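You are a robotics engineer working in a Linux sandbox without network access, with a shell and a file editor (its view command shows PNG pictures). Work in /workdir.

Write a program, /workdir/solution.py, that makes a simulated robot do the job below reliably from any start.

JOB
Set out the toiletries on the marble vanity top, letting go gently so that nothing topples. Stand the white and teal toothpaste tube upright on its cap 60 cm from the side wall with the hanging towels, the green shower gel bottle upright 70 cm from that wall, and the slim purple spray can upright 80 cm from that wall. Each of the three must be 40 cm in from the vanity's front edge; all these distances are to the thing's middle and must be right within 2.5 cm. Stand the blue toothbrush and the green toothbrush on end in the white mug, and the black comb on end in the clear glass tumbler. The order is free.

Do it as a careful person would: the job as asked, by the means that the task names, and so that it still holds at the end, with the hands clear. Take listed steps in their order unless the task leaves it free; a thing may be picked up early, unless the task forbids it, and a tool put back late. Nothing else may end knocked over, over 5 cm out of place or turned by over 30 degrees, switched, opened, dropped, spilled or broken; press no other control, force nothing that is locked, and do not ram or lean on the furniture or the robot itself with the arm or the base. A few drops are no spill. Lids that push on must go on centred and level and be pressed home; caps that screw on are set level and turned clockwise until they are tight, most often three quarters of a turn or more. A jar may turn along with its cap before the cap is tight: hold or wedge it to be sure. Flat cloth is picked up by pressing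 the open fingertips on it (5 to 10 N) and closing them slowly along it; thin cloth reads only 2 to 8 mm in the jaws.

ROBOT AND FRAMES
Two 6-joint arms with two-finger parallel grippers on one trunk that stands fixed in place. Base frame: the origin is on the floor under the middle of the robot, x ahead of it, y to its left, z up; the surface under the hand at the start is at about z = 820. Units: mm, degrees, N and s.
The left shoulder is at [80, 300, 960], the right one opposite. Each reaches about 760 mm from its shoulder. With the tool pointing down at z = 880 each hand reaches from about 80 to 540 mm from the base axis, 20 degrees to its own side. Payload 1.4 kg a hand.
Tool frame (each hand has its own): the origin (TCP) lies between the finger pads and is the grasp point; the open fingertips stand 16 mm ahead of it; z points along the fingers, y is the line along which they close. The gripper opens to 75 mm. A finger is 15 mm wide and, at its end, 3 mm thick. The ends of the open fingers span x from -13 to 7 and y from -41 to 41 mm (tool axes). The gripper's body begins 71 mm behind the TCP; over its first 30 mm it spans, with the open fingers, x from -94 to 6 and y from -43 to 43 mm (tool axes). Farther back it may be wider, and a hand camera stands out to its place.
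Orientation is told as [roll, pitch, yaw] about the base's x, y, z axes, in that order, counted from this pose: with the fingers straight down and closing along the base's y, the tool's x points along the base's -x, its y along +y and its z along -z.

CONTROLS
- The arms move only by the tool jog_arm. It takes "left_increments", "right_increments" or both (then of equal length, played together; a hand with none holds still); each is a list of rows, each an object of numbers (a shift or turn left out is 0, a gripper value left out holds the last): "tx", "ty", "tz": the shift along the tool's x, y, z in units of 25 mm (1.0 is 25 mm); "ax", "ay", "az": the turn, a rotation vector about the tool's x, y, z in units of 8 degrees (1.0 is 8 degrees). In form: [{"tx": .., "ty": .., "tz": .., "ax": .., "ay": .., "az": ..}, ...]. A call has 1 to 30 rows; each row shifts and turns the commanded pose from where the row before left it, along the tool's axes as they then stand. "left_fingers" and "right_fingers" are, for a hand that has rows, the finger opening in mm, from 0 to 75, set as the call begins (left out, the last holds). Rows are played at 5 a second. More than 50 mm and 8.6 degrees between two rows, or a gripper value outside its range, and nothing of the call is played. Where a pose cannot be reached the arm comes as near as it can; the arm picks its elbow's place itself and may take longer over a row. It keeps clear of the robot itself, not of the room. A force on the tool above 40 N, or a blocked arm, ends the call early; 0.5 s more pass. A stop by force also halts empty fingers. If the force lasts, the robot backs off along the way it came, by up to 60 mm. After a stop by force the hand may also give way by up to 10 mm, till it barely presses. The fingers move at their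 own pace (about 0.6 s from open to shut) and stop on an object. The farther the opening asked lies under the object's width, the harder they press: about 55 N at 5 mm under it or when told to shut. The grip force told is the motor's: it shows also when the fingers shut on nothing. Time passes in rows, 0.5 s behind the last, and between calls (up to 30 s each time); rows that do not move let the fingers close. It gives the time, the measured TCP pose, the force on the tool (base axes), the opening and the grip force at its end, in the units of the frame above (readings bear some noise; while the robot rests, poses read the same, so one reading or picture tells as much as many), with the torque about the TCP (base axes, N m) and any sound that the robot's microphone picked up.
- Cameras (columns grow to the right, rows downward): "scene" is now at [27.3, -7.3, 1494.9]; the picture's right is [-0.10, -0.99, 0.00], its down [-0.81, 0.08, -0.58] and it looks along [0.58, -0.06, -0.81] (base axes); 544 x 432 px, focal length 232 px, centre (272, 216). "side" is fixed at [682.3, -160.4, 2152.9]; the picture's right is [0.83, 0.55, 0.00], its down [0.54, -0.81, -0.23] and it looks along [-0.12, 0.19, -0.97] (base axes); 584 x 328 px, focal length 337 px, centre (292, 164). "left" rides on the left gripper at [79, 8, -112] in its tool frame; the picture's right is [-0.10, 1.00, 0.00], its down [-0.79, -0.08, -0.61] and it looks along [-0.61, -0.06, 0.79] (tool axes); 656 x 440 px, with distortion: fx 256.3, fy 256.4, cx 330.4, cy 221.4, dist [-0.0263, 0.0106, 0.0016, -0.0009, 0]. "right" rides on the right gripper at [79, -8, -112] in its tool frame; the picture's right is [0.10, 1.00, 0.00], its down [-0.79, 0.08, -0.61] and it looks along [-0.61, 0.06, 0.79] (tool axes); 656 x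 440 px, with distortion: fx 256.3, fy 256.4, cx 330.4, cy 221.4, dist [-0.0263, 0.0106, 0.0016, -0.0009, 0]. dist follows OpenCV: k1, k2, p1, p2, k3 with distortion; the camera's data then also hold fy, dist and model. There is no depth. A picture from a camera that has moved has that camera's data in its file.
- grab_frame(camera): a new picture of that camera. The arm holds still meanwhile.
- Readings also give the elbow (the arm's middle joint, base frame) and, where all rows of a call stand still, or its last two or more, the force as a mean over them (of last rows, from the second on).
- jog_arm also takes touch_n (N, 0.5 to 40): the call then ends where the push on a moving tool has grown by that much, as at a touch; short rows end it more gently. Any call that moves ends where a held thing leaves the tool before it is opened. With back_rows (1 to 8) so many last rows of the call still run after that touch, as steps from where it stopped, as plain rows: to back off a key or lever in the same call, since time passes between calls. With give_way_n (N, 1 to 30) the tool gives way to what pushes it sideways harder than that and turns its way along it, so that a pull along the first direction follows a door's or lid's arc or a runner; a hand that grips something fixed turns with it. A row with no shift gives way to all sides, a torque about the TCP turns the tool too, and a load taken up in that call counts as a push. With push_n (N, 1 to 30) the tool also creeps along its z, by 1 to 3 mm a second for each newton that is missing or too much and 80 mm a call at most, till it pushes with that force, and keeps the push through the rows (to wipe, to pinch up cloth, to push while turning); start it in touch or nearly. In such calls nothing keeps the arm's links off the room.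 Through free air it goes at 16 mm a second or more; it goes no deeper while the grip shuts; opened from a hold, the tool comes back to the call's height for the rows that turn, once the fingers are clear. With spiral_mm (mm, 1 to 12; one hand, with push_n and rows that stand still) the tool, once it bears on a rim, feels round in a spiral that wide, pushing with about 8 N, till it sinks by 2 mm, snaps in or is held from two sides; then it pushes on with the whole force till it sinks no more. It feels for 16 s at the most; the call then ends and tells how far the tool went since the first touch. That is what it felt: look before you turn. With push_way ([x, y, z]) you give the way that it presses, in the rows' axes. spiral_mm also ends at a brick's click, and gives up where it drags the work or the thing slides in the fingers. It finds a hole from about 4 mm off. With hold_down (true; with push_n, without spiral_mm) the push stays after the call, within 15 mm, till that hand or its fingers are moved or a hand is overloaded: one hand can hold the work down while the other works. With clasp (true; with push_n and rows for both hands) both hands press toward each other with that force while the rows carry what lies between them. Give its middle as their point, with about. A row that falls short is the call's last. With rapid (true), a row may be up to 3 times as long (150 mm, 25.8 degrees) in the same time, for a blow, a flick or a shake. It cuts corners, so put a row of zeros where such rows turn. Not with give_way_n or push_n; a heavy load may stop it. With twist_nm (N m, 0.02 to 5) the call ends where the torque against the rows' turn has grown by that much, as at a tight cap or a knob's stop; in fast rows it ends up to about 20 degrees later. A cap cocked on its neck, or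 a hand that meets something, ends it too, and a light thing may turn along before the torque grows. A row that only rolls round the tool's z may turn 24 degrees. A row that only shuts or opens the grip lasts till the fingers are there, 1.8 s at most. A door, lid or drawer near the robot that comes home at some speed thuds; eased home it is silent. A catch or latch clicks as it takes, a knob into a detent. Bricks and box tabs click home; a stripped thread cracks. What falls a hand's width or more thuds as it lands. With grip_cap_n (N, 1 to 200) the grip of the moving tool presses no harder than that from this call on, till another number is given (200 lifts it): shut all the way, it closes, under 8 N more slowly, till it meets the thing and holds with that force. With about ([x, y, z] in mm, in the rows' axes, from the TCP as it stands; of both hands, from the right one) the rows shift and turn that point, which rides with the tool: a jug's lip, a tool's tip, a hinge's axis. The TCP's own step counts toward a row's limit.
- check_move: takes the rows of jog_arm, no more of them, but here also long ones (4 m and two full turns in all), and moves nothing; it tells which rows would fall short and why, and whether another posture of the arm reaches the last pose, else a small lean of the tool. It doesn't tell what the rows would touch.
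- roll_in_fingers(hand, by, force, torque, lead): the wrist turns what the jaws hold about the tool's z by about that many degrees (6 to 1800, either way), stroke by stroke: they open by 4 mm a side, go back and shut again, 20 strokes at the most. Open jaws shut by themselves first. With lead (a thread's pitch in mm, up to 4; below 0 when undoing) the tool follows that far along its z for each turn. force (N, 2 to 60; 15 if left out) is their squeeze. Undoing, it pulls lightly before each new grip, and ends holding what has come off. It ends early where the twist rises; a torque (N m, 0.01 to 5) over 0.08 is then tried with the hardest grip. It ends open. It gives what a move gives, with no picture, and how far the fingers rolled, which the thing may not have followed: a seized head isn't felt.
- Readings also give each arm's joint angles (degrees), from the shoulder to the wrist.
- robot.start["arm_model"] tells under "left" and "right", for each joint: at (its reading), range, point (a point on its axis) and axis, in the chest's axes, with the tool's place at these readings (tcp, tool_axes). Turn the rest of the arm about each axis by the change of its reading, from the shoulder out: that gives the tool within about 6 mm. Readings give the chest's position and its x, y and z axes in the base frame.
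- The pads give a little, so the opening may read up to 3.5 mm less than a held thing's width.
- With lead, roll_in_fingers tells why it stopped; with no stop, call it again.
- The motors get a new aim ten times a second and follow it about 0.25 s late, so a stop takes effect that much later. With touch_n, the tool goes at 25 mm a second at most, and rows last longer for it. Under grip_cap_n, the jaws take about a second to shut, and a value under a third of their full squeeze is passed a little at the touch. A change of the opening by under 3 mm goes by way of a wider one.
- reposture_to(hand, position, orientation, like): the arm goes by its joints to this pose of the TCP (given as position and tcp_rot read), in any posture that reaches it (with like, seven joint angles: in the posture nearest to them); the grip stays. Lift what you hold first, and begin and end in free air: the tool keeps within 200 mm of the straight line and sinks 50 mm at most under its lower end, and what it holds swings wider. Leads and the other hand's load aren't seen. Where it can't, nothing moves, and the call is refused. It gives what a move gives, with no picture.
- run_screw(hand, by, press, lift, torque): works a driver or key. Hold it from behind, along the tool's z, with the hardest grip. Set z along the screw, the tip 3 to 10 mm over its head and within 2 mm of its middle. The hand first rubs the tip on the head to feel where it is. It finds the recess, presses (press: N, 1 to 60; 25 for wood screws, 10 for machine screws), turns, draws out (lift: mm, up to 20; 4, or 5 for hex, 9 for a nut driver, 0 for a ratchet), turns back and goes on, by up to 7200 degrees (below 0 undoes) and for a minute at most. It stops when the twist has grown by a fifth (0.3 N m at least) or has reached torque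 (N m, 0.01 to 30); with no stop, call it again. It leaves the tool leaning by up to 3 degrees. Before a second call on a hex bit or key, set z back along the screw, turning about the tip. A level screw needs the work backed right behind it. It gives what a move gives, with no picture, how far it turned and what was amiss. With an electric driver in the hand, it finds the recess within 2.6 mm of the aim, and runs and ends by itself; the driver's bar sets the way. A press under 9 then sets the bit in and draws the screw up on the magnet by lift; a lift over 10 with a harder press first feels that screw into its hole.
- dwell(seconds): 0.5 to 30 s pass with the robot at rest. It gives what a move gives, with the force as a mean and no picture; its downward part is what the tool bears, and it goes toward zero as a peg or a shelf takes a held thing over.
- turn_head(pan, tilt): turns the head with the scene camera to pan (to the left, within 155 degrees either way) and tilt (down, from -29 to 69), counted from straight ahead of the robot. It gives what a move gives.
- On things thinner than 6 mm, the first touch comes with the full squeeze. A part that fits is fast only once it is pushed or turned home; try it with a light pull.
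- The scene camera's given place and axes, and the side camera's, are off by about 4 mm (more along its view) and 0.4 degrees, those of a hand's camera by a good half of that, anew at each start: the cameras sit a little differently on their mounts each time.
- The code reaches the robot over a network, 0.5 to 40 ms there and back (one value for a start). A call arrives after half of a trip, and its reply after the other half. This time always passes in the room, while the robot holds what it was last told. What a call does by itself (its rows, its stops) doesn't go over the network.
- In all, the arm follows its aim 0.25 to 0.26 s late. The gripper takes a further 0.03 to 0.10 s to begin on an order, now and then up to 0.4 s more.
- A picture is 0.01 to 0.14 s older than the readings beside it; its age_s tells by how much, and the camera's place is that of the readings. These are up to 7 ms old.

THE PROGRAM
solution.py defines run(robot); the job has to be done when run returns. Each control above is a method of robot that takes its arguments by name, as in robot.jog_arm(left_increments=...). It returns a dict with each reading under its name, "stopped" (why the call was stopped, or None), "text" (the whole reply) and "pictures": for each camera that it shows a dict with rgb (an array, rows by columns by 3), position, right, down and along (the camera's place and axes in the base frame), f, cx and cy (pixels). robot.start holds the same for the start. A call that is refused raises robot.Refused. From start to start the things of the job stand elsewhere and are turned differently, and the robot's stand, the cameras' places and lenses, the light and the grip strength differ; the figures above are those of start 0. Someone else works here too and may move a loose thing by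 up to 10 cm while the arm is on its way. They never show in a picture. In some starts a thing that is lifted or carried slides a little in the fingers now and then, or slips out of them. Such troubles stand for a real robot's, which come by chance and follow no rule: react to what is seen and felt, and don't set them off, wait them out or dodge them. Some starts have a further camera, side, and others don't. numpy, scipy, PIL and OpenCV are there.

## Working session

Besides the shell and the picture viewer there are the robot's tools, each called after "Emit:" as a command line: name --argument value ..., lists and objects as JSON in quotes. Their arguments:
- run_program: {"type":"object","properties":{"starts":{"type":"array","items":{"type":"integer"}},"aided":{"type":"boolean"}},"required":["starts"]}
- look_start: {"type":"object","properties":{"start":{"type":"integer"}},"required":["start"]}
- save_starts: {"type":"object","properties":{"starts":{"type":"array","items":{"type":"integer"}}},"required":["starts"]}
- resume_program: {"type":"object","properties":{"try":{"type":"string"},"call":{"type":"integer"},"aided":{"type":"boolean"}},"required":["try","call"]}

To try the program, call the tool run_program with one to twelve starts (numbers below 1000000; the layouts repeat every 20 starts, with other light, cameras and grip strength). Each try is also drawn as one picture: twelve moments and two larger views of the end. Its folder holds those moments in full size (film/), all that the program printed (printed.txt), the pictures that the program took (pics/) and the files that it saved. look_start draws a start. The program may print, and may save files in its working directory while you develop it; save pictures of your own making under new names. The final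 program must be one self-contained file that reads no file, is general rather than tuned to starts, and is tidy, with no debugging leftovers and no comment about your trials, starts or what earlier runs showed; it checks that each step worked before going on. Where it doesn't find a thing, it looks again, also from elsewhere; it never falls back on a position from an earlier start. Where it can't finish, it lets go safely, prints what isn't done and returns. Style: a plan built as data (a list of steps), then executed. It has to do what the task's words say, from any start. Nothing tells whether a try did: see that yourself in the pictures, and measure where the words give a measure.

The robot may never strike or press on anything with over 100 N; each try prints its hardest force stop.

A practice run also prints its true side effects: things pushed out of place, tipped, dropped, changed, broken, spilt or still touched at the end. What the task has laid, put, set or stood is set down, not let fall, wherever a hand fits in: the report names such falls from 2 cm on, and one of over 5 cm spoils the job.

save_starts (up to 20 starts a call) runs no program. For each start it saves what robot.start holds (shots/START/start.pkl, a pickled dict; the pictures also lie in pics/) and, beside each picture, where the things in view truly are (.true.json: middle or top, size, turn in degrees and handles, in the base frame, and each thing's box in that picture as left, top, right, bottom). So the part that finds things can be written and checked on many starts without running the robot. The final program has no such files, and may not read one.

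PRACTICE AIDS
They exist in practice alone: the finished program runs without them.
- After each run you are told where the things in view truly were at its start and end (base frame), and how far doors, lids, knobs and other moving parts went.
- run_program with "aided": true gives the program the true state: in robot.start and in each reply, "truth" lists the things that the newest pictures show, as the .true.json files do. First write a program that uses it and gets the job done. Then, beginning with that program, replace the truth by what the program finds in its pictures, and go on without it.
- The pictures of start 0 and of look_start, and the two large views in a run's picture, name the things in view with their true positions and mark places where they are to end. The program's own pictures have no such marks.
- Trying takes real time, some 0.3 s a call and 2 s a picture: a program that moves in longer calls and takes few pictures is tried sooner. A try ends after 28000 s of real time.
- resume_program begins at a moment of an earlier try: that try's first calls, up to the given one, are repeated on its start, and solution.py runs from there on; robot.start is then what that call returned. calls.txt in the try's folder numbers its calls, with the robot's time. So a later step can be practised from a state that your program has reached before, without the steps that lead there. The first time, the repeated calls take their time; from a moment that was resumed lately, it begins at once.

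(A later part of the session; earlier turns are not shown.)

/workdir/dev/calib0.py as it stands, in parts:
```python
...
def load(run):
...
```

View /tmp/m.png

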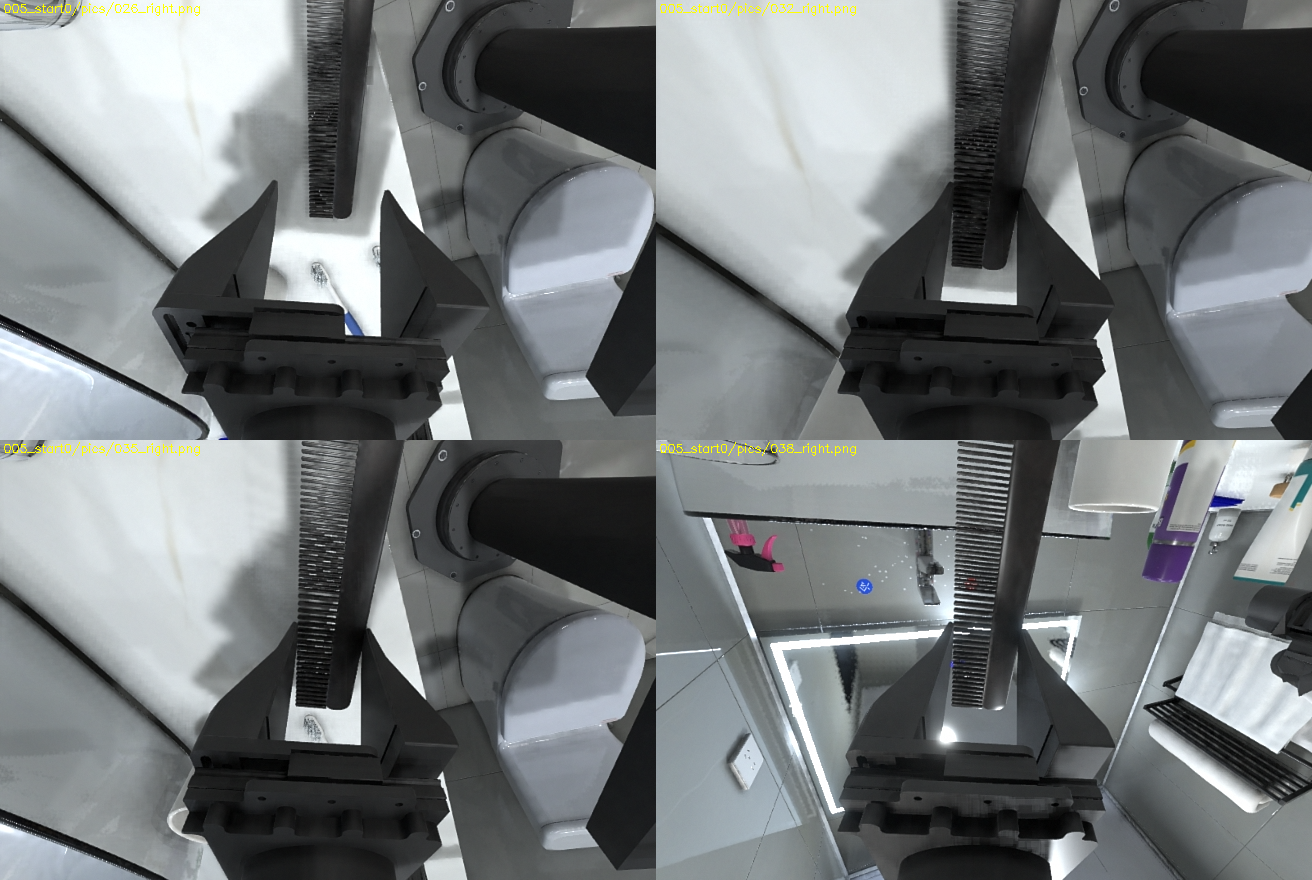

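```bash
mkdir -p /workdir/src; cd /workdir/src; cat > a_head.py <<'E'
"""Sets out the toiletries on the vanity top.

The robot first measures the vanity and the errors of its own arms and head from the room's
straight edges. It then finds the things by fitting simple shapes to its pictures, orders the
steps of the job so that each can be reached, and does them one by one, looking again before
every grasp and after every release. Lengths are in mm, angles in degrees, and poses are 4 x 4
matrices in the base frame.
"""
import heapq
import itertools
from dataclasses import dataclass, field, replace

import cv2
import numpy as np
from scipy.optimize import least_squares
from scipy.spatial.transform import Rotation


# ---------------------------------------------------------------- the job

@dataclass(frozen=True)
class Step:
    """Stand a thing at a measured spot, or on end in a cup."""
    thing: str
    from_wall: float = None
    from_edge: float = None
    cup: str = None


JOB = [
    Step("toothpaste tube", from_wall=600, from_edge=400),
    Step("spray can", from_wall=800, from_edge=400),
    Step("shower gel", from_wall=700, from_edge=400),
    Step("comb", cup="tumbler"),
    Step("green toothbrush", cup="mug"),
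    Step("blue toothbrush", cup="mug"),
]
TOP = 820.0             # height of the vanity top
TOLERANCE = 25.0        # what the job allows at a measured spot


@dataclass(frozen=True)
class Shape:
    """A thing's looks, in its own frame: z runs from its foot to its head, x across its width."""
    profile: tuple          # (height, half width, half depth) from foot to head
    paint: tuple = ()       # (colour, from height, to height)
    rings: tuple = ()       # (height, radius) of circles that show as edges
    grips: tuple = ()       # heights at which it may be held
    force: float = 25.0     # grip force in N
    floor: float = 0.0      # of a cup: the height of its inner floor
    stands: bool = True
    boxy: bool = False

    @property
    def height(self):
        return self.profile[-1][0]

    @property
    def half(self):
        return np.max(self.profile, axis=0)[1:]

    def section(self, height):
        """Half width and half depth at a height."""
        z, a, b = np.transpose(self.profile)
        return np.interp(height, z, a), np.interp(height, z, b)


def toothbrush(colour):
    return Shape(((0, 4, 3), (8, 6.5, 4.5), (35, 7.5, 5.5), (90, 5.5, 4.5), (130, 3, 2.5), (155, 3.5, 2.5),
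                  (165, 6, 6), (186, 6, 6), (190, 3, 3)),
                 paint=((colour, 24, 92),), grips=(112,), stands=False)


SHAPES = {
    "toothpaste tube": Shape(((0, 16, 16), (20, 16, 16), (26, 18, 18), (95, 23.5, 11), (165, 28, 1.5)),
                             paint=(("teal", 24, 38),), grips=(85, 100, 112), force=18),
    "shower gel": Shape(((0, 29, 18), (30, 34, 21), (75, 30, 19), (125, 33, 21), (150, 22, 17), (162, 16, 16),
                         (163, 18, 18), (184, 18, 18)),
                        paint=(("green", 0, 162),), grips=(100, 115), force=30),
    "spray can": Shape(((0, 23, 23), (4, 24, 24), (163, 24, 24), (166, 21, 21)),
                       paint=(("purple", 125, 166),), grips=(90, 102, 112)),
    "green toothbrush": toothbrush("green"),
    "blue toothbrush": toothbrush("blue"),
    "comb": Shape(((0, 20, 2), (175, 20, 2)), paint=(("black", 0, 175),), grips=(115,), stands=False, boxy=True),
    "mug": Shape(((0, 37, 37), (5, 39, 39), (95, 39, 39)), rings=((95, 39), (95, 35)), floor=8),
    "tumbler": Shape(((0, 33, 33), (92, 39, 39)), rings=((92, 38), (0, 33)), floor=15),
    "nail brush": Shape(((0, 47, 18), (34, 47, 18)), paint=(("tan", 18, 34),), boxy=True),
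    "basin": Shape(((0, 170, 230), (130, 190, 250)), boxy=True),
}


class Trouble(Exception):
    """Something did not go as planned; the message tells what was seen or felt."""


# ---------------------------------------------------------------- poses

def shift(x=0.0, y=0.0, z=0.0):
    x, y, z = np.broadcast_arrays(x, y, z)
    pose = np.tile(np.eye(4), x.shape + (1, 1))
    pose[..., :3, 3] = np.stack([x, y, z], -1)
    return pose


def turn(axis, degrees):
    angle = np.radians(degrees)
    i, j = {"x": (1, 2), "y": (2, 0), "z": (0, 1)}[axis]
    pose = np.tile(np.eye(4), np.shape(angle) + (1, 1))
    pose[..., i, i] = pose[..., j, j] = np.cos(angle)
    pose[..., j, i] = np.sin(angle)
    pose[..., i, j] = -np.sin(angle)
    return pose


def twist(vector):
    """The pose that turns by a rotation vector given in degrees."""
    pose = np.tile(np.eye(4), np.shape(vector)[:-1] + (1, 1))
    pose[..., :3, :3] = Rotation.from_rotvec(vector, degrees=True).as_matrix()
    return pose


def turn_between(a, b):
    """The rotation vector from pose a to pose b, in a's axes."""
    return Rotation.from_matrix(np.swapaxes(a[..., :3, :3], -1, -2) @ b[..., :3, :3]).as_rotvec(degrees=True)


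def place_of(pose):
    return pose[..., :3, 3]


def moved(pose, by):
    pose = np.array(pose)
    pose[..., :3, 3] += by
    return pose


def carry(pose, points):
    """Points given in a pose's frame, in the base frame."""
    return points @ np.swapaxes(pose[..., :3, :3], -1, -2) + pose[..., None, :3, 3]


def distance(a, b):
    return np.linalg.norm(place_of(a) - place_of(b), axis=-1)


def blend(a, b, shares):
    """Poses at the given shares of the straight way from a to b."""
    shares = np.asarray(shares, float)[:, None]
    return moved(a @ twist(shares * turn_between(a, b)), shares * (place_of(b) - place_of(a)))


def bearing(vector):
    return np.degrees(np.arctan2(vector[..., 1], vector[..., 0]))


def wrapped(degrees, period=360.0):
    return (degrees + period / 2) % period - period / 2


def grid(*axes):
    """All combinations of the axes' values, one flat array for each axis."""
    return [values.ravel().astype(float) for values in np.meshgrid(*axes, indexing="ij")]


inverse = np.linalg.inv
DOWN = np.diag([-1.0, 1.0, -1.0, 1.0])
UP = np.array([0.0, 0.0, 1.0])


def pointing(yaw, pitch):
    """The tool's axes with the fingers toward yaw, dipped by pitch, and closing level."""
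    return turn("z", yaw) @ turn("y", np.subtract(pitch, 90.0)) @ DOWN


def lean_of(pose):
    """Degrees between a thing's long axis and the vertical."""
    return np.degrees(np.arccos(np.clip(pose[..., 2, 2], -1, 1)))


def middle_of(name, pose):
    return place_of(pose) + pose[..., :3, 2] * SHAPES[name].height / 2


E
cat > b_arm.py <<'E'
# ---------------------------------------------------------------- the arms

UPPER_ARM, FOREARM, WRIST, ELBOW_BEND = 264.0, 252.24, 74.0, 13.76
TCP_FROM_WRIST = np.array([44.0, 0.0, 166.3])
JOINT_RANGE = np.array([[-140, 140], [-86, 116], [24, 173], [-86, 86], [-86, 86], [-115, 115]])
FINGERTIP = 16.0
FULLY_OPEN = 75.0


def block(xs, ys, zs):
    return np.stack(grid(xs, ys, zs), -1)


def filled(corners, spacing=14.0):
    """Points spread over the convex body with these corners."""
    shares = np.linspace(0, 1, 7)[:, None, None, None]
    points = (corners[:, None] * shares + corners[None] * (1 - shares)).reshape(-1, 3)
    first = np.unique(np.round(points / spacing), axis=0, return_index=True)[1]
    return np.vstack([corners, points[first]])


FINGER = np.vstack([block((-7, 4), (0, 3), (FINGERTIP,)), block((-93, 8), (0, 34), (-54, -70))])
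PALM = block((-94, 8), (-48, 48), (-58, -105))
LENS = block((74, 103), (-22, 22), (-110, -138))
FINGER_POINTS = filled(FINGER, 22)
HAND_POINTS = np.vstack([filled(PALM, 40), filled(LENS, 30), block((10, 30, 50), (-8, 8), (-126,))])


def both_fingers(points, opening):
    one = points + (0, opening / 2, 0)
    return one, one * (1, -1, 1)


class Arm:
    """One arm. Its methods take and give true poses: the readings, less the joints' errors."""

    def __init__(self, robot, side):
        self.robot, self.side = robot, side
        self.sign = 1 if side == "left" else -1
        self.base = np.array([60.0, 300.0 * self.sign, 960.0])
        self.offsets = np.zeros(6)
        self.sag = 0.08
        self.reading = robot.start
        self.aim = self.read_pose()
        self.holding = None
        self.mount = inverse(self.aim) @ camera_pose(robot.start["pictures"][side])
        self.rest = shift(235, 345 * self.sign, 1070) @ pointing(12 * self.sign, 58)

    def chain(self, joints):
        """The tool's pose, and the places of shoulder, elbow and wrist, at these joint angles."""
        q = np.moveaxis(joints, -1, 0)
        shoulder = shift(*self.base) @ turn("z", q[0]) @ shift(20)
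        elbow = shoulder @ turn("y", q[1]) @ shift(z=UPPER_ARM)
        wrist = elbow @ turn("y", q[2] - ELBOW_BEND) @ shift(z=FOREARM)
        tool = (wrist @ turn("y", q[3] + ELBOW_BEND - 90) @ shift(WRIST) @ pointing(q[4], 0) @ turn("z", q[5])
                @ shift(*TCP_FROM_WRIST))
        return tool, np.stack([place_of(shoulder), place_of(elbow), place_of(wrist)], -2)

    def joints_for(self, tool):
        """Joint angles for tool poses, with the elbow up."""
        hub = place_of(tool) - tool[..., :3, :3] @ TCP_FROM_WRIST - self.base
        swing = bearing(hub)
        local = turn("z", -swing) @ tool
        pitch = np.arctan2(-local[..., 2, 2], local[..., 0, 2])
        yaw = np.degrees(np.arcsin(np.clip(local[..., 1, 2], -1, 1)))
        out = np.hypot(hub[..., 0], hub[..., 1]) - 20 - WRIST * np.cos(pitch)
        up = hub[..., 2] + WRIST * np.sin(pitch)
        span = np.hypot(out, up) + 1e-6
        at_elbow = np.arccos(np.clip((UPPER_ARM**2 + FOREARM**2 - span**2) / (2 * UPPER_ARM * FOREARM), -1, 1))
        at_shoulder = np.arccos(np.clip((UPPER_ARM**2 + span**2 - FOREARM**2) / (2 * UPPER_ARM * span), -1, 1))
        lift = 90 - np.degrees(np.arctan2(up, out) + at_shoulder)
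        bend = 180 - np.degrees(at_elbow) + ELBOW_BEND
        unrolled = np.swapaxes(turn("y", np.degrees(pitch)) @ pointing(yaw, 0), -1, -2) @ local
        return np.stack([swing, lift, bend, wrapped(np.degrees(pitch) + 90 - lift - bend), yaw,
                         bearing(unrolled[..., 0])], -1)

    def joint_errors(self, joints):
        """True less read joint angles: fixed offsets, and sag under the arm's own weight."""
        q = np.radians(np.moveaxis(joints, -1, 0))
        at_wrist = np.sin(q[1] + q[2] + q[3]) * (0.7 + 0.8 * np.cos(q[4]))
        at_elbow = at_wrist + 3.7 * np.sin(q[1] + q[2] - np.radians(ELBOW_BEND))
        at_shoulder = at_elbow + 6.7 * np.sin(q[1])
        none = np.zeros_like(at_wrist)
        return self.offsets + self.sag * np.stack([none, at_shoulder, at_elbow, none, none, none], -1)

    def true_from_read(self, tool):
        joints = self.joints_for(tool)
        return self.chain(joints + self.joint_errors(joints))[0]

    def read_from_true(self, tool):
        joints = self.joints_for(tool)
        return self.chain(joints - self.joint_errors(joints))[0]

    def leeway(self, joints):
        """Degrees left to the nearest end of a joint's range; below 0 where it is out of reach."""
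        read = joints - self.joint_errors(joints)
        spare = np.minimum(read - JOINT_RANGE[:, 0], JOINT_RANGE[:, 1] - read).min(-1)
        return np.minimum(spare, joints[..., 2] - JOINT_RANGE[2, 0])

    def swing_to(self, point):
        return bearing(point - self.base)

    def read_pose(self):
        roll, pitch, yaw = self.reading[self.side + "_tcp_rot"]
        place = self.reading[self.side + "_position"]
        return shift(*place) @ turn("z", yaw) @ turn("y", pitch) @ turn("x", roll) @ DOWN

    @property
    def pose(self):
        return self.true_from_read(self.read_pose())

    @property
    def opening(self):
        return self.reading[self.side + "_finger_gap"]

    def play(self, aims, **options):
        """Sends the motors' aim through these poses, five a second."""
        for first in range(0, len(aims), 30):
            part = np.array(aims[first:first + 30])
            before = np.concatenate([[self.aim], part[:-1]])
            steps = np.hstack([place_of(inverse(before) @ part) / 25, turn_between(before, part) / 8])
            rows = [dict(zip(("tx", "ty", "tz", "ax", "ay", "az"), map(float, step))) for step in steps]
            self.reading = self.robot.jog_arm(**{self.side + "_increments": rows}, **options)
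            self.aim = part[-1]
            short = [text for key, text in self.reading.items() if "out of reach" in key]
            if self.reading["stopped"] or short:
                self.aim = self.read_pose()
                raise Trouble(f"the {self.side} arm halted: {self.reading['stopped'] or short[0]}")

    def follow(self, path, pace):
        """Moves along straight ways through the poses, at most pace mm a row, easing in and out."""
        aims, here = [], self.true_from_read(self.aim)
        for there in path:
            rows = max(distance(here, there) / pace, np.linalg.norm(turn_between(here, there)) / min(pace / 3, 7.5))
            count = int(rows) + 3
            speed = np.minimum(np.minimum(np.arange(1, count + 1), np.arange(count, 0, -1)), 3)
            aims.extend(self.read_from_true(blend(here, there, np.cumsum(speed) / speed.sum())))
            here = there
        self.play(aims)

    def nudge(self, by):
        self.play(blend(self.aim, moved(self.aim, by), (0.5, 1)))

    def settle(self, target, within=2.0):
        """Pushes the aim past the target until the soft joints have got there."""
        for _ in range(4):
            if distance(self.pose, target) < within and np.linalg.norm(turn_between(self.pose, target)) < 1:
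                return
            if distance(self.pose, target) > 30:
                raise Trouble(f"the {self.side} hand stays {distance(self.pose, target):.0f} mm short of its aim")
            miss = inverse(self.read_pose()) @ self.read_from_true(target)
            self.play(blend(self.aim, self.aim @ miss, (0.5, 1)))

    def feel_along(self, way, farthest):
        """Goes on in small steps until the hand no longer follows; tells whether it met something."""
        start = place_of(self.pose)
        while (place_of(self.pose) - start) @ way < farthest:
            before = place_of(self.pose)
            self.nudge(5 * way)
            if (place_of(self.pose) - before) @ way < 1.2:
                return True
        return False

    def relax(self):
        """Takes the aim back to where the hand is, so that it leans on nothing."""
        self.play(blend(self.aim, self.read_pose(), (0.5, 1)))

    def set_fingers(self, opening, force=200, rows=2):
        self.play([self.aim] * rows, grip_cap_n=force, **{self.side + "_fingers": float(min(opening, FULLY_OPEN))})

    def links(self):
        """The arm as it stands, as capsules: (one end, other end, radius)."""
        tool, (shoulder, elbow, wrist) = self.chain(self.joints_for(self.pose))
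        hub, palm, tip, lens = carry(tool, np.array([-TCP_FROM_WRIST, (-44, 0, -65), (0, 0, 0), (88, 0, -124)]))
        return [(shoulder, elbow, 55), (elbow, wrist, 45), (wrist, hub, 60), (hub, palm, 40), (palm, palm, 85),
                (palm, tip, 50), (hub, lens, 25)]


E
cat > c_view.py <<'E'
# ---------------------------------------------------------------- pictures

def camera_pose(picture):
    pose = shift(*picture["position"])
    pose[:3, :3] = Rotation.from_matrix(np.column_stack([picture[k] for k in ("right", "down", "along")])).as_matrix()
    return pose


class View:
    """A picture, freed of distortion, with the camera's pose and the pixels that the robot hides."""

    def __init__(self, picture, arm=None):
        self.arm = arm
        self.focal = np.array([picture["f"], picture.get("fy", picture["f"])])
        self.centre = np.array([picture["cx"], picture["cy"]]) - 0.5
        self.rgb = np.asarray(picture["rgb"], np.uint8)
        if "dist" in picture:
            lens = np.array([[self.focal[0], 0, self.centre[0]], [0, self.focal[1], self.centre[1]], [0, 0, 1]])
            maps = cv2.initUndistortRectifyMap(lens, np.array(picture["dist"], float), None, lens,
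                                               self.rgb.shape[1::-1], cv2.CV_32FC1)
            self.rgb = cv2.remap(self.rgb, *maps, cv2.INTER_CUBIC, borderMode=cv2.BORDER_REPLICATE)
        self.read_pose = camera_pose(picture)
        self.pose = self.read_pose
        self.free = np.zeros(self.rgb.shape[:2], np.float32)
        self.free[3:-3, 3:-3] = 1

    def project(self, points):
        """Pixels and depths of points in the base frame."""
        local = (points - place_of(self.pose)) @ self.pose[:3, :3]
        depth = local[..., 2]
        pixels = local[..., :2] / np.maximum(depth, 1e-3)[..., None] * self.focal + self.centre
        return np.clip(pixels, -3e4, 3e4), depth

    def rays(self, pixels):
        """Directions of pixels, in the camera's axes."""
        flat = (pixels - self.centre) / self.focal
        return np.concatenate([flat, np.ones_like(flat[..., :1])], -1)

    def at_height(self, pixels, height):
        """Where the pixels' rays meet a level plane."""
        rays = self.rays(pixels) @ self.pose[:3, :3].T
        return place_of(self.pose) + rays * ((height - self.pose[2, 3]) / np.minimum(rays[..., 2], -1e-3))[..., None]

    @staticmethod
    def sample(image, pixels):
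        flat = np.asarray(pixels, np.float32).reshape(-1, 2)
        padded = np.concatenate([flat, np.zeros((-len(flat) % 1024, 2), np.float32)]).reshape(-1, 1024, 2)
        values = cv2.remap(image, padded, None, cv2.INTER_LINEAR)
        return values.reshape((-1,) + image.shape[2:])[:len(flat)].reshape(pixels.shape[:-1] + image.shape[2:])

    def blank(self, mask, corners, margin):
        """Clears the outline of a convex body in a mask."""
        pixels, depth = self.project(corners)
        if (depth > 15).sum() > 2:
            outline = cv2.convexHull(pixels[depth > 15].round().astype(np.int32))
            cv2.fillConvexPoly(mask, outline, 0)
            cv2.polylines(mask, [outline], True, 0, 2 * margin + 1)

    def hide_robot(self, arms):
        ball = np.vstack([np.eye(3) * 1.1, np.eye(3) * -1.1, block(*[(-0.62, 0.62)] * 3)])
        for arm in arms:
            if arm is self.arm:
                tool = self.pose @ inverse(arm.mount)
                for part in (*both_fingers(FINGER, arm.opening), PALM):
                    self.blank(self.free, carry(tool, part), 5)
            else:
                for a, b, radius in arm.links():
                    self.blank(self.free, np.vstack([a + radius * ball, b + radius * ball]), 2)

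    def straight_edges(self):
        """Long straight edges: the normals of their planes of sight (camera axes) and their lengths."""
        found = cv2.createLineSegmentDetector().detect(cv2.cvtColor(self.rgb, cv2.COLOR_RGB2GRAY))[0]
        ends = np.zeros((0, 2, 2)) if found is None else found.reshape(-1, 2, 2).astype(float)
        length = np.linalg.norm(ends[:, 0] - ends[:, 1], axis=1)
        keep = (length > 28) & (self.sample(self.free, ends.mean(1)) > 0.99)
        normals = np.cross(self.rays(ends[keep, 0]), self.rays(ends[keep, 1]))
        return normals / np.linalg.norm(normals, axis=1, keepdims=True), length[keep]


E
cat > e_world.py <<'E'
# ---------------------------------------------------------------- room to move

def gap_to_capsule(points, a, b, radius):
    way = np.asarray(b - a)[..., None, :]
    points = points - a[..., None, :]
    share = np.clip((points * way).sum(-1) / ((way * way).sum(-1) + 1e-9), 0, 1)
    return np.linalg.norm(points - share[..., None] * way, axis=-1) - radius


def gap_to_thing(points, name, pose):
    """Distance of points from the box with rounded sides that holds a thing."""
    shape = SHAPES[name]
    x, y, z = np.moveaxis((points - place_of(pose)) @ pose[:3, :3], -1, 0)
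    rounding = shape.half.min() * (0.6 if shape.boxy else 1)
    x, y = np.abs(x) - shape.half[0] + rounding, np.abs(y) - shape.half[1] + rounding
    side = np.hypot(np.maximum(x, 0), np.maximum(y, 0)) - rounding
    end = np.abs(z - shape.height / 2) - shape.height / 2
    return np.hypot(np.maximum(side, 0), np.maximum(end, 0)) + np.minimum(np.maximum(side, end), 0)


def surface_of(name, spacing=22.0):
    """Points round a thing's sides, in its own frame."""
    shape = SHAPES[name]
    height, around = grid(np.linspace(0, shape.height, int(shape.height / spacing) + 2), np.arange(8) * np.pi / 4)
    a, b = shape.section(height)
    return np.stack([a * np.cos(around), b * np.sin(around), height], -1)


@dataclass
class World:
    """What is known of the vanity, and where the things on it are."""
    front: float
    left_wall: float
    right_wall: float
    things: dict = field(default_factory=dict)

    def with_thing(self, name, pose):
        return replace(self, things={**self.things, name: pose})

    def without(self, *names):
        return replace(self, things={name: pose for name, pose in self.things.items() if name not in names})

    def spot(self, step):
        return np.array([self.front + step.from_edge, self.left_wall - step.from_wall, TOP])

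    def clearance(self, arm, tools, opening, held=None, meeting=(), others=()):
        """For each tool pose, the least gap between the arm and anything else; below 0 if unreachable.

        held is (name, pose in the tool's frame). The fingers and the held thing may touch what is
        named in meeting. others are further capsules to keep clear of.
        """
        joints = arm.joints_for(tools)
        leeway = arm.leeway(joints)
        result = np.minimum(leeway, 0) - 100
        tools, joints = tools[leeway > 0], joints[leeway > 0]
        if not len(tools):
            return result
        shoulder, elbow, wrist = np.moveaxis(arm.chain(joints)[1], -2, 0)
        tips = np.vstack(both_fingers(FINGER_POINTS, opening))
        if held:
            tips = np.vstack([tips, carry(held[1], surface_of(held[0]))])
        hand = carry(tools, np.vstack([tips, HAND_POINTS]))
        motors = carry(tools, np.array([(-44, 0, -130), -TCP_FROM_WRIST]))
        forearm = wrist[:, None] + np.linspace(0, 1, 5)[:, None] * (elbow - wrist)[:, None]
        points = np.concatenate([hand, motors, forearm], 1)
        radius = np.concatenate([np.zeros(hand.shape[1]), [32, 38, 45, 38, 38, 38, 55]])
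        x, y, z = np.moveaxis(points, -1, 0)
        gaps = {"top": np.maximum(z - TOP, self.front - x), "walls": np.minimum(self.left_wall - y, y - self.right_wall),
                "stand": np.maximum(x - 150, z - 900)}
        for name, pose in self.things.items():
            if not held or name != held[0]:
                gaps[name] = gap_to_thing(points, name, pose)
        gaps.update({i: gap_to_capsule(points, *capsule) for i, capsule in enumerate(others)})
        least = [(gap - radius)[:, len(tips) if name in meeting else 0:].min(1) for name, gap in gaps.items()]
        least.append(gap_to_capsule(hand, shoulder, elbow, 40).min(1))
        least.append(gap_to_capsule(hand, arm.base - 80 * UP, arm.base, 50).min(1))
        result[leeway > 0] = np.min(least, 0)
        return result


def find_path(world, arm, start, end, opening, held=None, upright=False, others=()):
    """Poses that lead from start to end by straight, clear ways, or None."""
    nodes = [start, end]
    for pose in (start, end):
        swing = arm.swing_to(place_of(pose))
        inward = -turn("z", swing)[:3, 0]
        for back, height, aside in itertools.product((0, 70, 150, 240), (0, 50, 130, 230), (0, -110, 110)):
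            via = moved(pose, back * inward + height * UP + aside * np.cross(UP, inward))
            now = arm.swing_to(place_of(via))
            if not aside:
                nodes.append(via)
            if upright:
                nodes.append(shift(*place_of(via)) @ turn("z", now - bearing(pose[:3, 2])) @ moved(pose, -place_of(pose)))
            elif height > 50:
                nodes.extend(shift(*place_of(via)) @ pointing(now, pitch) for pitch in (20, 55))
    nodes = np.array(nodes)
    room = world.clearance(arm, nodes, opening, held, others=others)
    for margin in (22, 10):
        path = shortest_path(nodes, room, margin, lambda tools: world.clearance(arm, tools, opening, held, others=others))
        if path is not None:
            return path
    return None


def shortest_path(nodes, room, margin, clearance):
    """A* from the first node to the second, checking each way only when it is taken."""
    keep = (room > margin) | (np.arange(len(nodes)) < 2)
    nodes, room = nodes[keep], room[keep]
    cosine = (np.einsum("aij,bij->ab", nodes[:, :3, :3], nodes[:, :3, :3]) - 1) / 2
    length = distance(nodes[:, None], nodes[None]) + 1.5 * np.degrees(np.arccos(np.clip(cosine, -1, 1)))
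    queue, paths = [(0.0, 0.0, 0, None)], {}
    for _ in range(2500):
        if not queue:
            break
        _, cost, node, parent = heapq.heappop(queue)
        if node in paths:
            continue
        if parent is not None:
            shares = np.linspace(0, 1, int(length[parent, node] / 18) + 3)
            tools = blend(nodes[parent], nodes[node], shares)
            needed = np.minimum(margin, np.minimum(room[parent] - 3 + 0.15 * shares * length[parent, node],
                                                   room[node] - 3 + 0.15 * shares[::-1] * length[parent, node]))
            if (clearance(tools) < np.maximum(needed, -50))[1:-1].any():
                continue
        paths[node] = [] if parent is None else paths[parent] + [nodes[node]]
        if node == 1:
            return paths[node]
        for other in set(range(len(nodes))) - set(paths):
            so_far = cost + length[node, other] + 40
            heapq.heappush(queue, (so_far + 1.3 * length[other, 1], so_far, other, node))
    return None


E
cd /workdir; python3 - <<'E'
import cv2,pickle,numpy as np
st,log=pickle.load(open('runs/003_start0/log.pkl','rb'))
a=log[0][1]['pictures']['scene']['rgb'][110:290,0:150]
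b=log[8+16][1]['pictures']['left']['rgb'][100:400,380:650]
c=log[8+14][1]['pictures']['left']['rgb'][60:260,480:656]
ims=[cv2.resize(i[...,::-1],(int(i.shape[1]*600/i.shape[0]),600),interpolation=cv2.INTER_CUBIC) for i in (a,b,c)]
cv2.imwrite('/tmp/m.png',np.hstack(ims))
E
```

```text
(no output)
```

View /tmp/m.png

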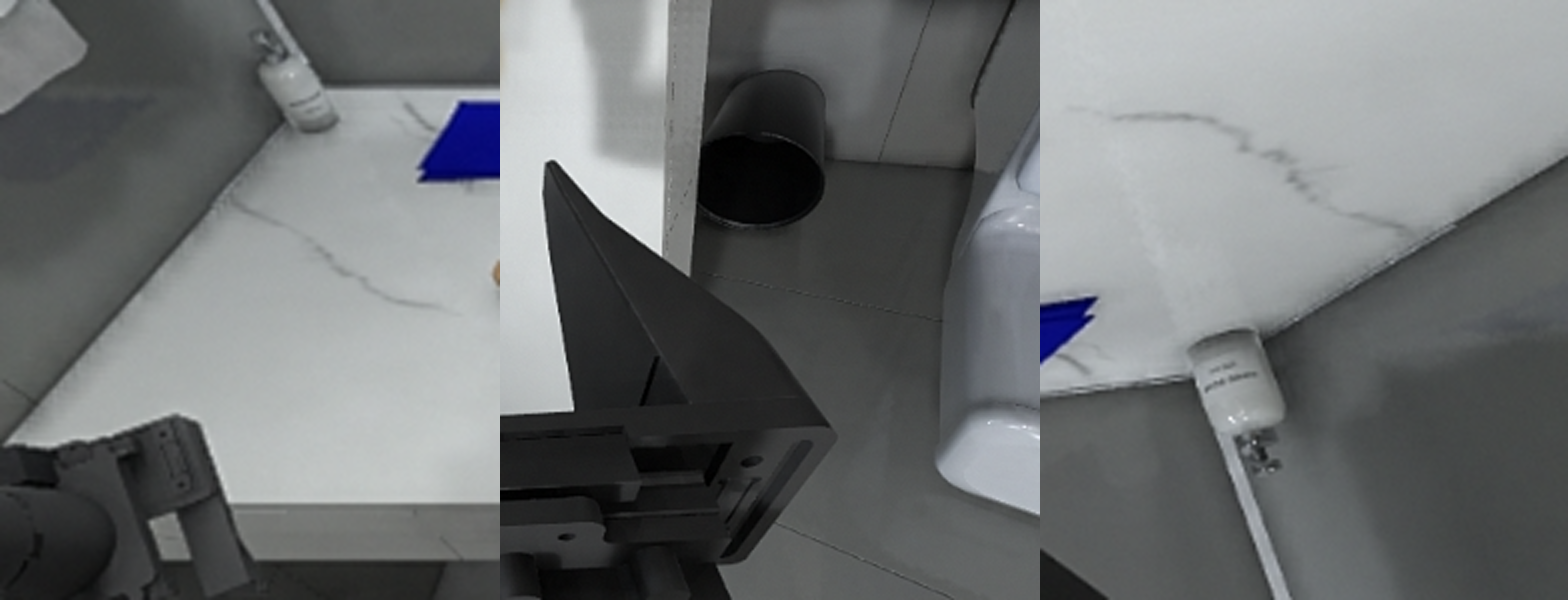

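```bash
cd /workdir; ls -la . src dev runs; cat src/a_head.py
```

```text
.:
total 40
drwxr-xr-x  8 agent agent 4096 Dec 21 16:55 .
drwxr-xr-x 22 root  root  4096 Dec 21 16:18 ..
drwxr-xr-x  2 agent agent 4096 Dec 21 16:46 dev
drwxr-xr-x  2 agent agent 4096 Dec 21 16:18 pics
drwxr-xr-x  8 agent agent 4096 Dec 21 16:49 runs
drwxr-xr-x 22 agent agent 4096 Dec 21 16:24 shots
-rw-r--r--  1 agent agent 4395 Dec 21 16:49 solution.py
drwxr-xr-x  2 agent agent 4096 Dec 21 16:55 src
drwxr-xr-x  3 agent agent 4096 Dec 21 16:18 start0

dev:
total 44
drwxr-xr-x 2 agent agent 4096 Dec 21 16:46 .
drwxr-xr-x 8 agent agent 4096 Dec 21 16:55 ..
-rw-r--r-- 1 agent agent 2186 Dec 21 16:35 armlib.py
-rw-r--r-- 1 agent agent 2206 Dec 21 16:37 calib0.py
-rw-r--r-- 1 agent agent 1220 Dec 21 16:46 calib1.py
-rw-r--r-- 1 agent agent 1390 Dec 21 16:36 edges0.py
-rw-r--r-- 1 agent agent 2125 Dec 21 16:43 hull.py
-rw-r--r-- 1 agent agent 1204 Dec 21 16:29 kin0.py
-rw-r--r-- 1 agent agent  655 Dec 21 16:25 listall.py
-rw-r--r-- 1 agent agent 2479 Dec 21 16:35 manh.py
-rw-r--r-- 1 agent agent  605 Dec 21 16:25 mont.py

runs:
total 32
drwxr-xr-x 8 agent agent 4096 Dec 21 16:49 .
drwxr-xr-x 8 agent agent 4096 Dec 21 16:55 ..
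drwxr-xr-x 4 agent agent 4096 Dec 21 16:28 002_start0
drwxr-xr-x 4 agent agent 4096 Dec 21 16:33 003_start0
drwxr-xr-x 4 agent agent 4096 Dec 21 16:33 003_start12
drwxr-xr-x 4 agent agent 4096 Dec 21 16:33 003_start4
drwxr-xr-x 4 agent agent 4096 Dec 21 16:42 004_start2
drwxr-xr-x 4 agent agent 4096 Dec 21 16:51 005_start0

src:
total 40
drwxr-xr-x 2 agent agent 4096 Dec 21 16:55 .
drwxr-xr-x 8 agent agent 4096 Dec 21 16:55 ..
-rw-r--r-- 1 agent agent 6365 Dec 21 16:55 a_head.py
-rw-r--r-- 1 agent agent 8622 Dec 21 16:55 b_arm.py
-rw-r--r-- 1 agent agent 4040 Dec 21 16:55 c_view.py
-rw-r--r-- 1 agent agent 6558 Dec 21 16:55 e_world.py
"""Sets out the toiletries on the vanity top.

The robot first measures the vanity and the errors of its own arms and head from the room's
straight edges. It then finds the things by fitting simple shapes to its pictures, orders the
steps of the job so that each can be reached, and does them one by one, looking again before
every grasp and after every release. Lengths are in mm, angles in degrees, and poses are 4 x 4
matrices in the base frame.
"""
import heapq
import itertools
from dataclasses import dataclass, field, replace

import cv2
import numpy as np
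from scipy.optimize import least_squares
from scipy.spatial.transform import Rotation


# ---------------------------------------------------------------- the job

@dataclass(frozen=True)
class Step:
    """Stand a thing at a measured spot, or on end in a cup."""
    thing: str
    from_wall: float = None
    from_edge: float = None
    cup: str = None


JOB = [
    Step("toothpaste tube", from_wall=600, from_edge=400),
    Step("spray can", from_wall=800, from_edge=400),
    Step("shower gel", from_wall=700, from_edge=400),
    Step("comb", cup="tumbler"),
    Step("green toothbrush", cup="mug"),
    Step("blue toothbrush", cup="mug"),
]
TOP = 820.0             # height of the vanity top
TOLERANCE = 25.0        # what the job allows at a measured spot


@dataclass(frozen=True)
class Shape:
    """A thing's looks, in its own frame: z runs from its foot to its head, x across its width."""
    profile: tuple          # (height, half width, half depth) from foot to head
    paint: tuple = ()       # (colour, from height, to height)
    rings: tuple = ()       # (height, radius) of circles that show as edges
    grips: tuple = ()       # heights at which it may be held
    force: float = 25.0     # grip force in N
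    floor: float = 0.0      # of a cup: the height of its inner floor
    stands: bool = True
    boxy: bool = False

    @property
    def height(self):
        return self.profile[-1][0]

    @property
    def half(self):
        return np.max(self.profile, axis=0)[1:]

    def section(self, height):
        """Half width and half depth at a height."""
        z, a, b = np.transpose(self.profile)
        return np.interp(height, z, a), np.interp(height, z, b)


def toothbrush(colour):
    return Shape(((0, 4, 3), (8, 6.5, 4.5), (35, 7.5, 5.5), (90, 5.5, 4.5), (130, 3, 2.5), (155, 3.5, 2.5),
                  (165, 6, 6), (186, 6, 6), (190, 3, 3)),
                 paint=((colour, 24, 92),), grips=(112,), stands=False)


SHAPES = {
    "toothpaste tube": Shape(((0, 16, 16), (20, 16, 16), (26, 18, 18), (95, 23.5, 11), (165, 28, 1.5)),
                             paint=(("teal", 24, 38),), grips=(85, 100, 112), force=18),
    "shower gel": Shape(((0, 29, 18), (30, 34, 21), (75, 30, 19), (125, 33, 21), (150, 22, 17), (162, 16, 16),
                         (163, 18, 18), (184, 18, 18)),
                        paint=(("green", 0, 162),), grips=(100, 115), force=30),
    "spray can": Shape(((0, 23, 23), (4, 24, 24), (163, 24, 24), (166, 21, 21)),
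                       paint=(("purple", 125, 166),), grips=(90, 102, 112)),
    "green toothbrush": toothbrush("green"),
    "blue toothbrush": toothbrush("blue"),
    "comb": Shape(((0, 20, 2), (175, 20, 2)), paint=(("black", 0, 175),), grips=(115,), stands=False, boxy=True),
    "mug": Shape(((0, 37, 37), (5, 39, 39), (95, 39, 39)), rings=((95, 39), (95, 35)), floor=8),
    "tumbler": Shape(((0, 33, 33), (92, 39, 39)), rings=((92, 38), (0, 33)), floor=15),
    "nail brush": Shape(((0, 47, 18), (34, 47, 18)), paint=(("tan", 18, 34),), boxy=True),
    "basin": Shape(((0, 170, 230), (130, 190, 250)), boxy=True),
}


class Trouble(Exception):
    """Something did not go as planned; the message tells what was seen or felt."""


# ---------------------------------------------------------------- poses

def shift(x=0.0, y=0.0, z=0.0):
    x, y, z = np.broadcast_arrays(x, y, z)
    pose = np.tile(np.eye(4), x.shape + (1, 1))
    pose[..., :3, 3] = np.stack([x, y, z], -1)
    return pose


def turn(axis, degrees):
    angle = np.radians(degrees)
    i, j = {"x": (1, 2), "y": (2, 0), "z": (0, 1)}[axis]
    pose = np.tile(np.eye(4), np.shape(angle) + (1, 1))
    pose[..., i, i] = pose[..., j, j] = np.cos(angle)
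    pose[..., j, i] = np.sin(angle)
    pose[..., i, j] = -np.sin(angle)
    return pose


def twist(vector):
    """The pose that turns by a rotation vector given in degrees."""
    pose = np.tile(np.eye(4), np.shape(vector)[:-1] + (1, 1))
    pose[..., :3, :3] = Rotation.from_rotvec(vector, degrees=True).as_matrix()
    return pose


def turn_between(a, b):
    """The rotation vector from pose a to pose b, in a's axes."""
    return Rotation.from_matrix(np.swapaxes(a[..., :3, :3], -1, -2) @ b[..., :3, :3]).as_rotvec(degrees=True)


def place_of(pose):
    return pose[..., :3, 3]


def moved(pose, by):
    pose = np.array(pose)
    pose[..., :3, 3] += by
    return pose


def carry(pose, points):
    """Points given in a pose's frame, in the base frame."""
    return points @ np.swapaxes(pose[..., :3, :3], -1, -2) + pose[..., None, :3, 3]


def distance(a, b):
    return np.linalg.norm(place_of(a) - place_of(b), axis=-1)


def blend(a, b, shares):
    """Poses at the given shares of the straight way from a to b."""
    shares = np.asarray(shares, float)[:, None]
    return moved(a @ twist(shares * turn_between(a, b)), shares * (place_of(b) - place_of(a)))


def bearing(vector):
    return np.degrees(np.arctan2(vector[..., 1], vector[..., 0]))


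def wrapped(degrees, period=360.0):
    return (degrees + period / 2) % period - period / 2


def grid(*axes):
    """All combinations of the axes' values, one flat array for each axis."""
    return [values.ravel().astype(float) for values in np.meshgrid(*axes, indexing="ij")]


inverse = np.linalg.inv
DOWN = np.diag([-1.0, 1.0, -1.0, 1.0])
UP = np.array([0.0, 0.0, 1.0])


def pointing(yaw, pitch):
    """The tool's axes with the fingers toward yaw, dipped by pitch, and closing level."""
    return turn("z", yaw) @ turn("y", np.subtract(pitch, 90.0)) @ DOWN


def lean_of(pose):
    """Degrees between a thing's long axis and the vertical."""
    return np.degrees(np.arccos(np.clip(pose[..., 2, 2], -1, 1)))


def middle_of(name, pose):
    return place_of(pose) + pose[..., :3, 2] * SHAPES[name].height / 2
```

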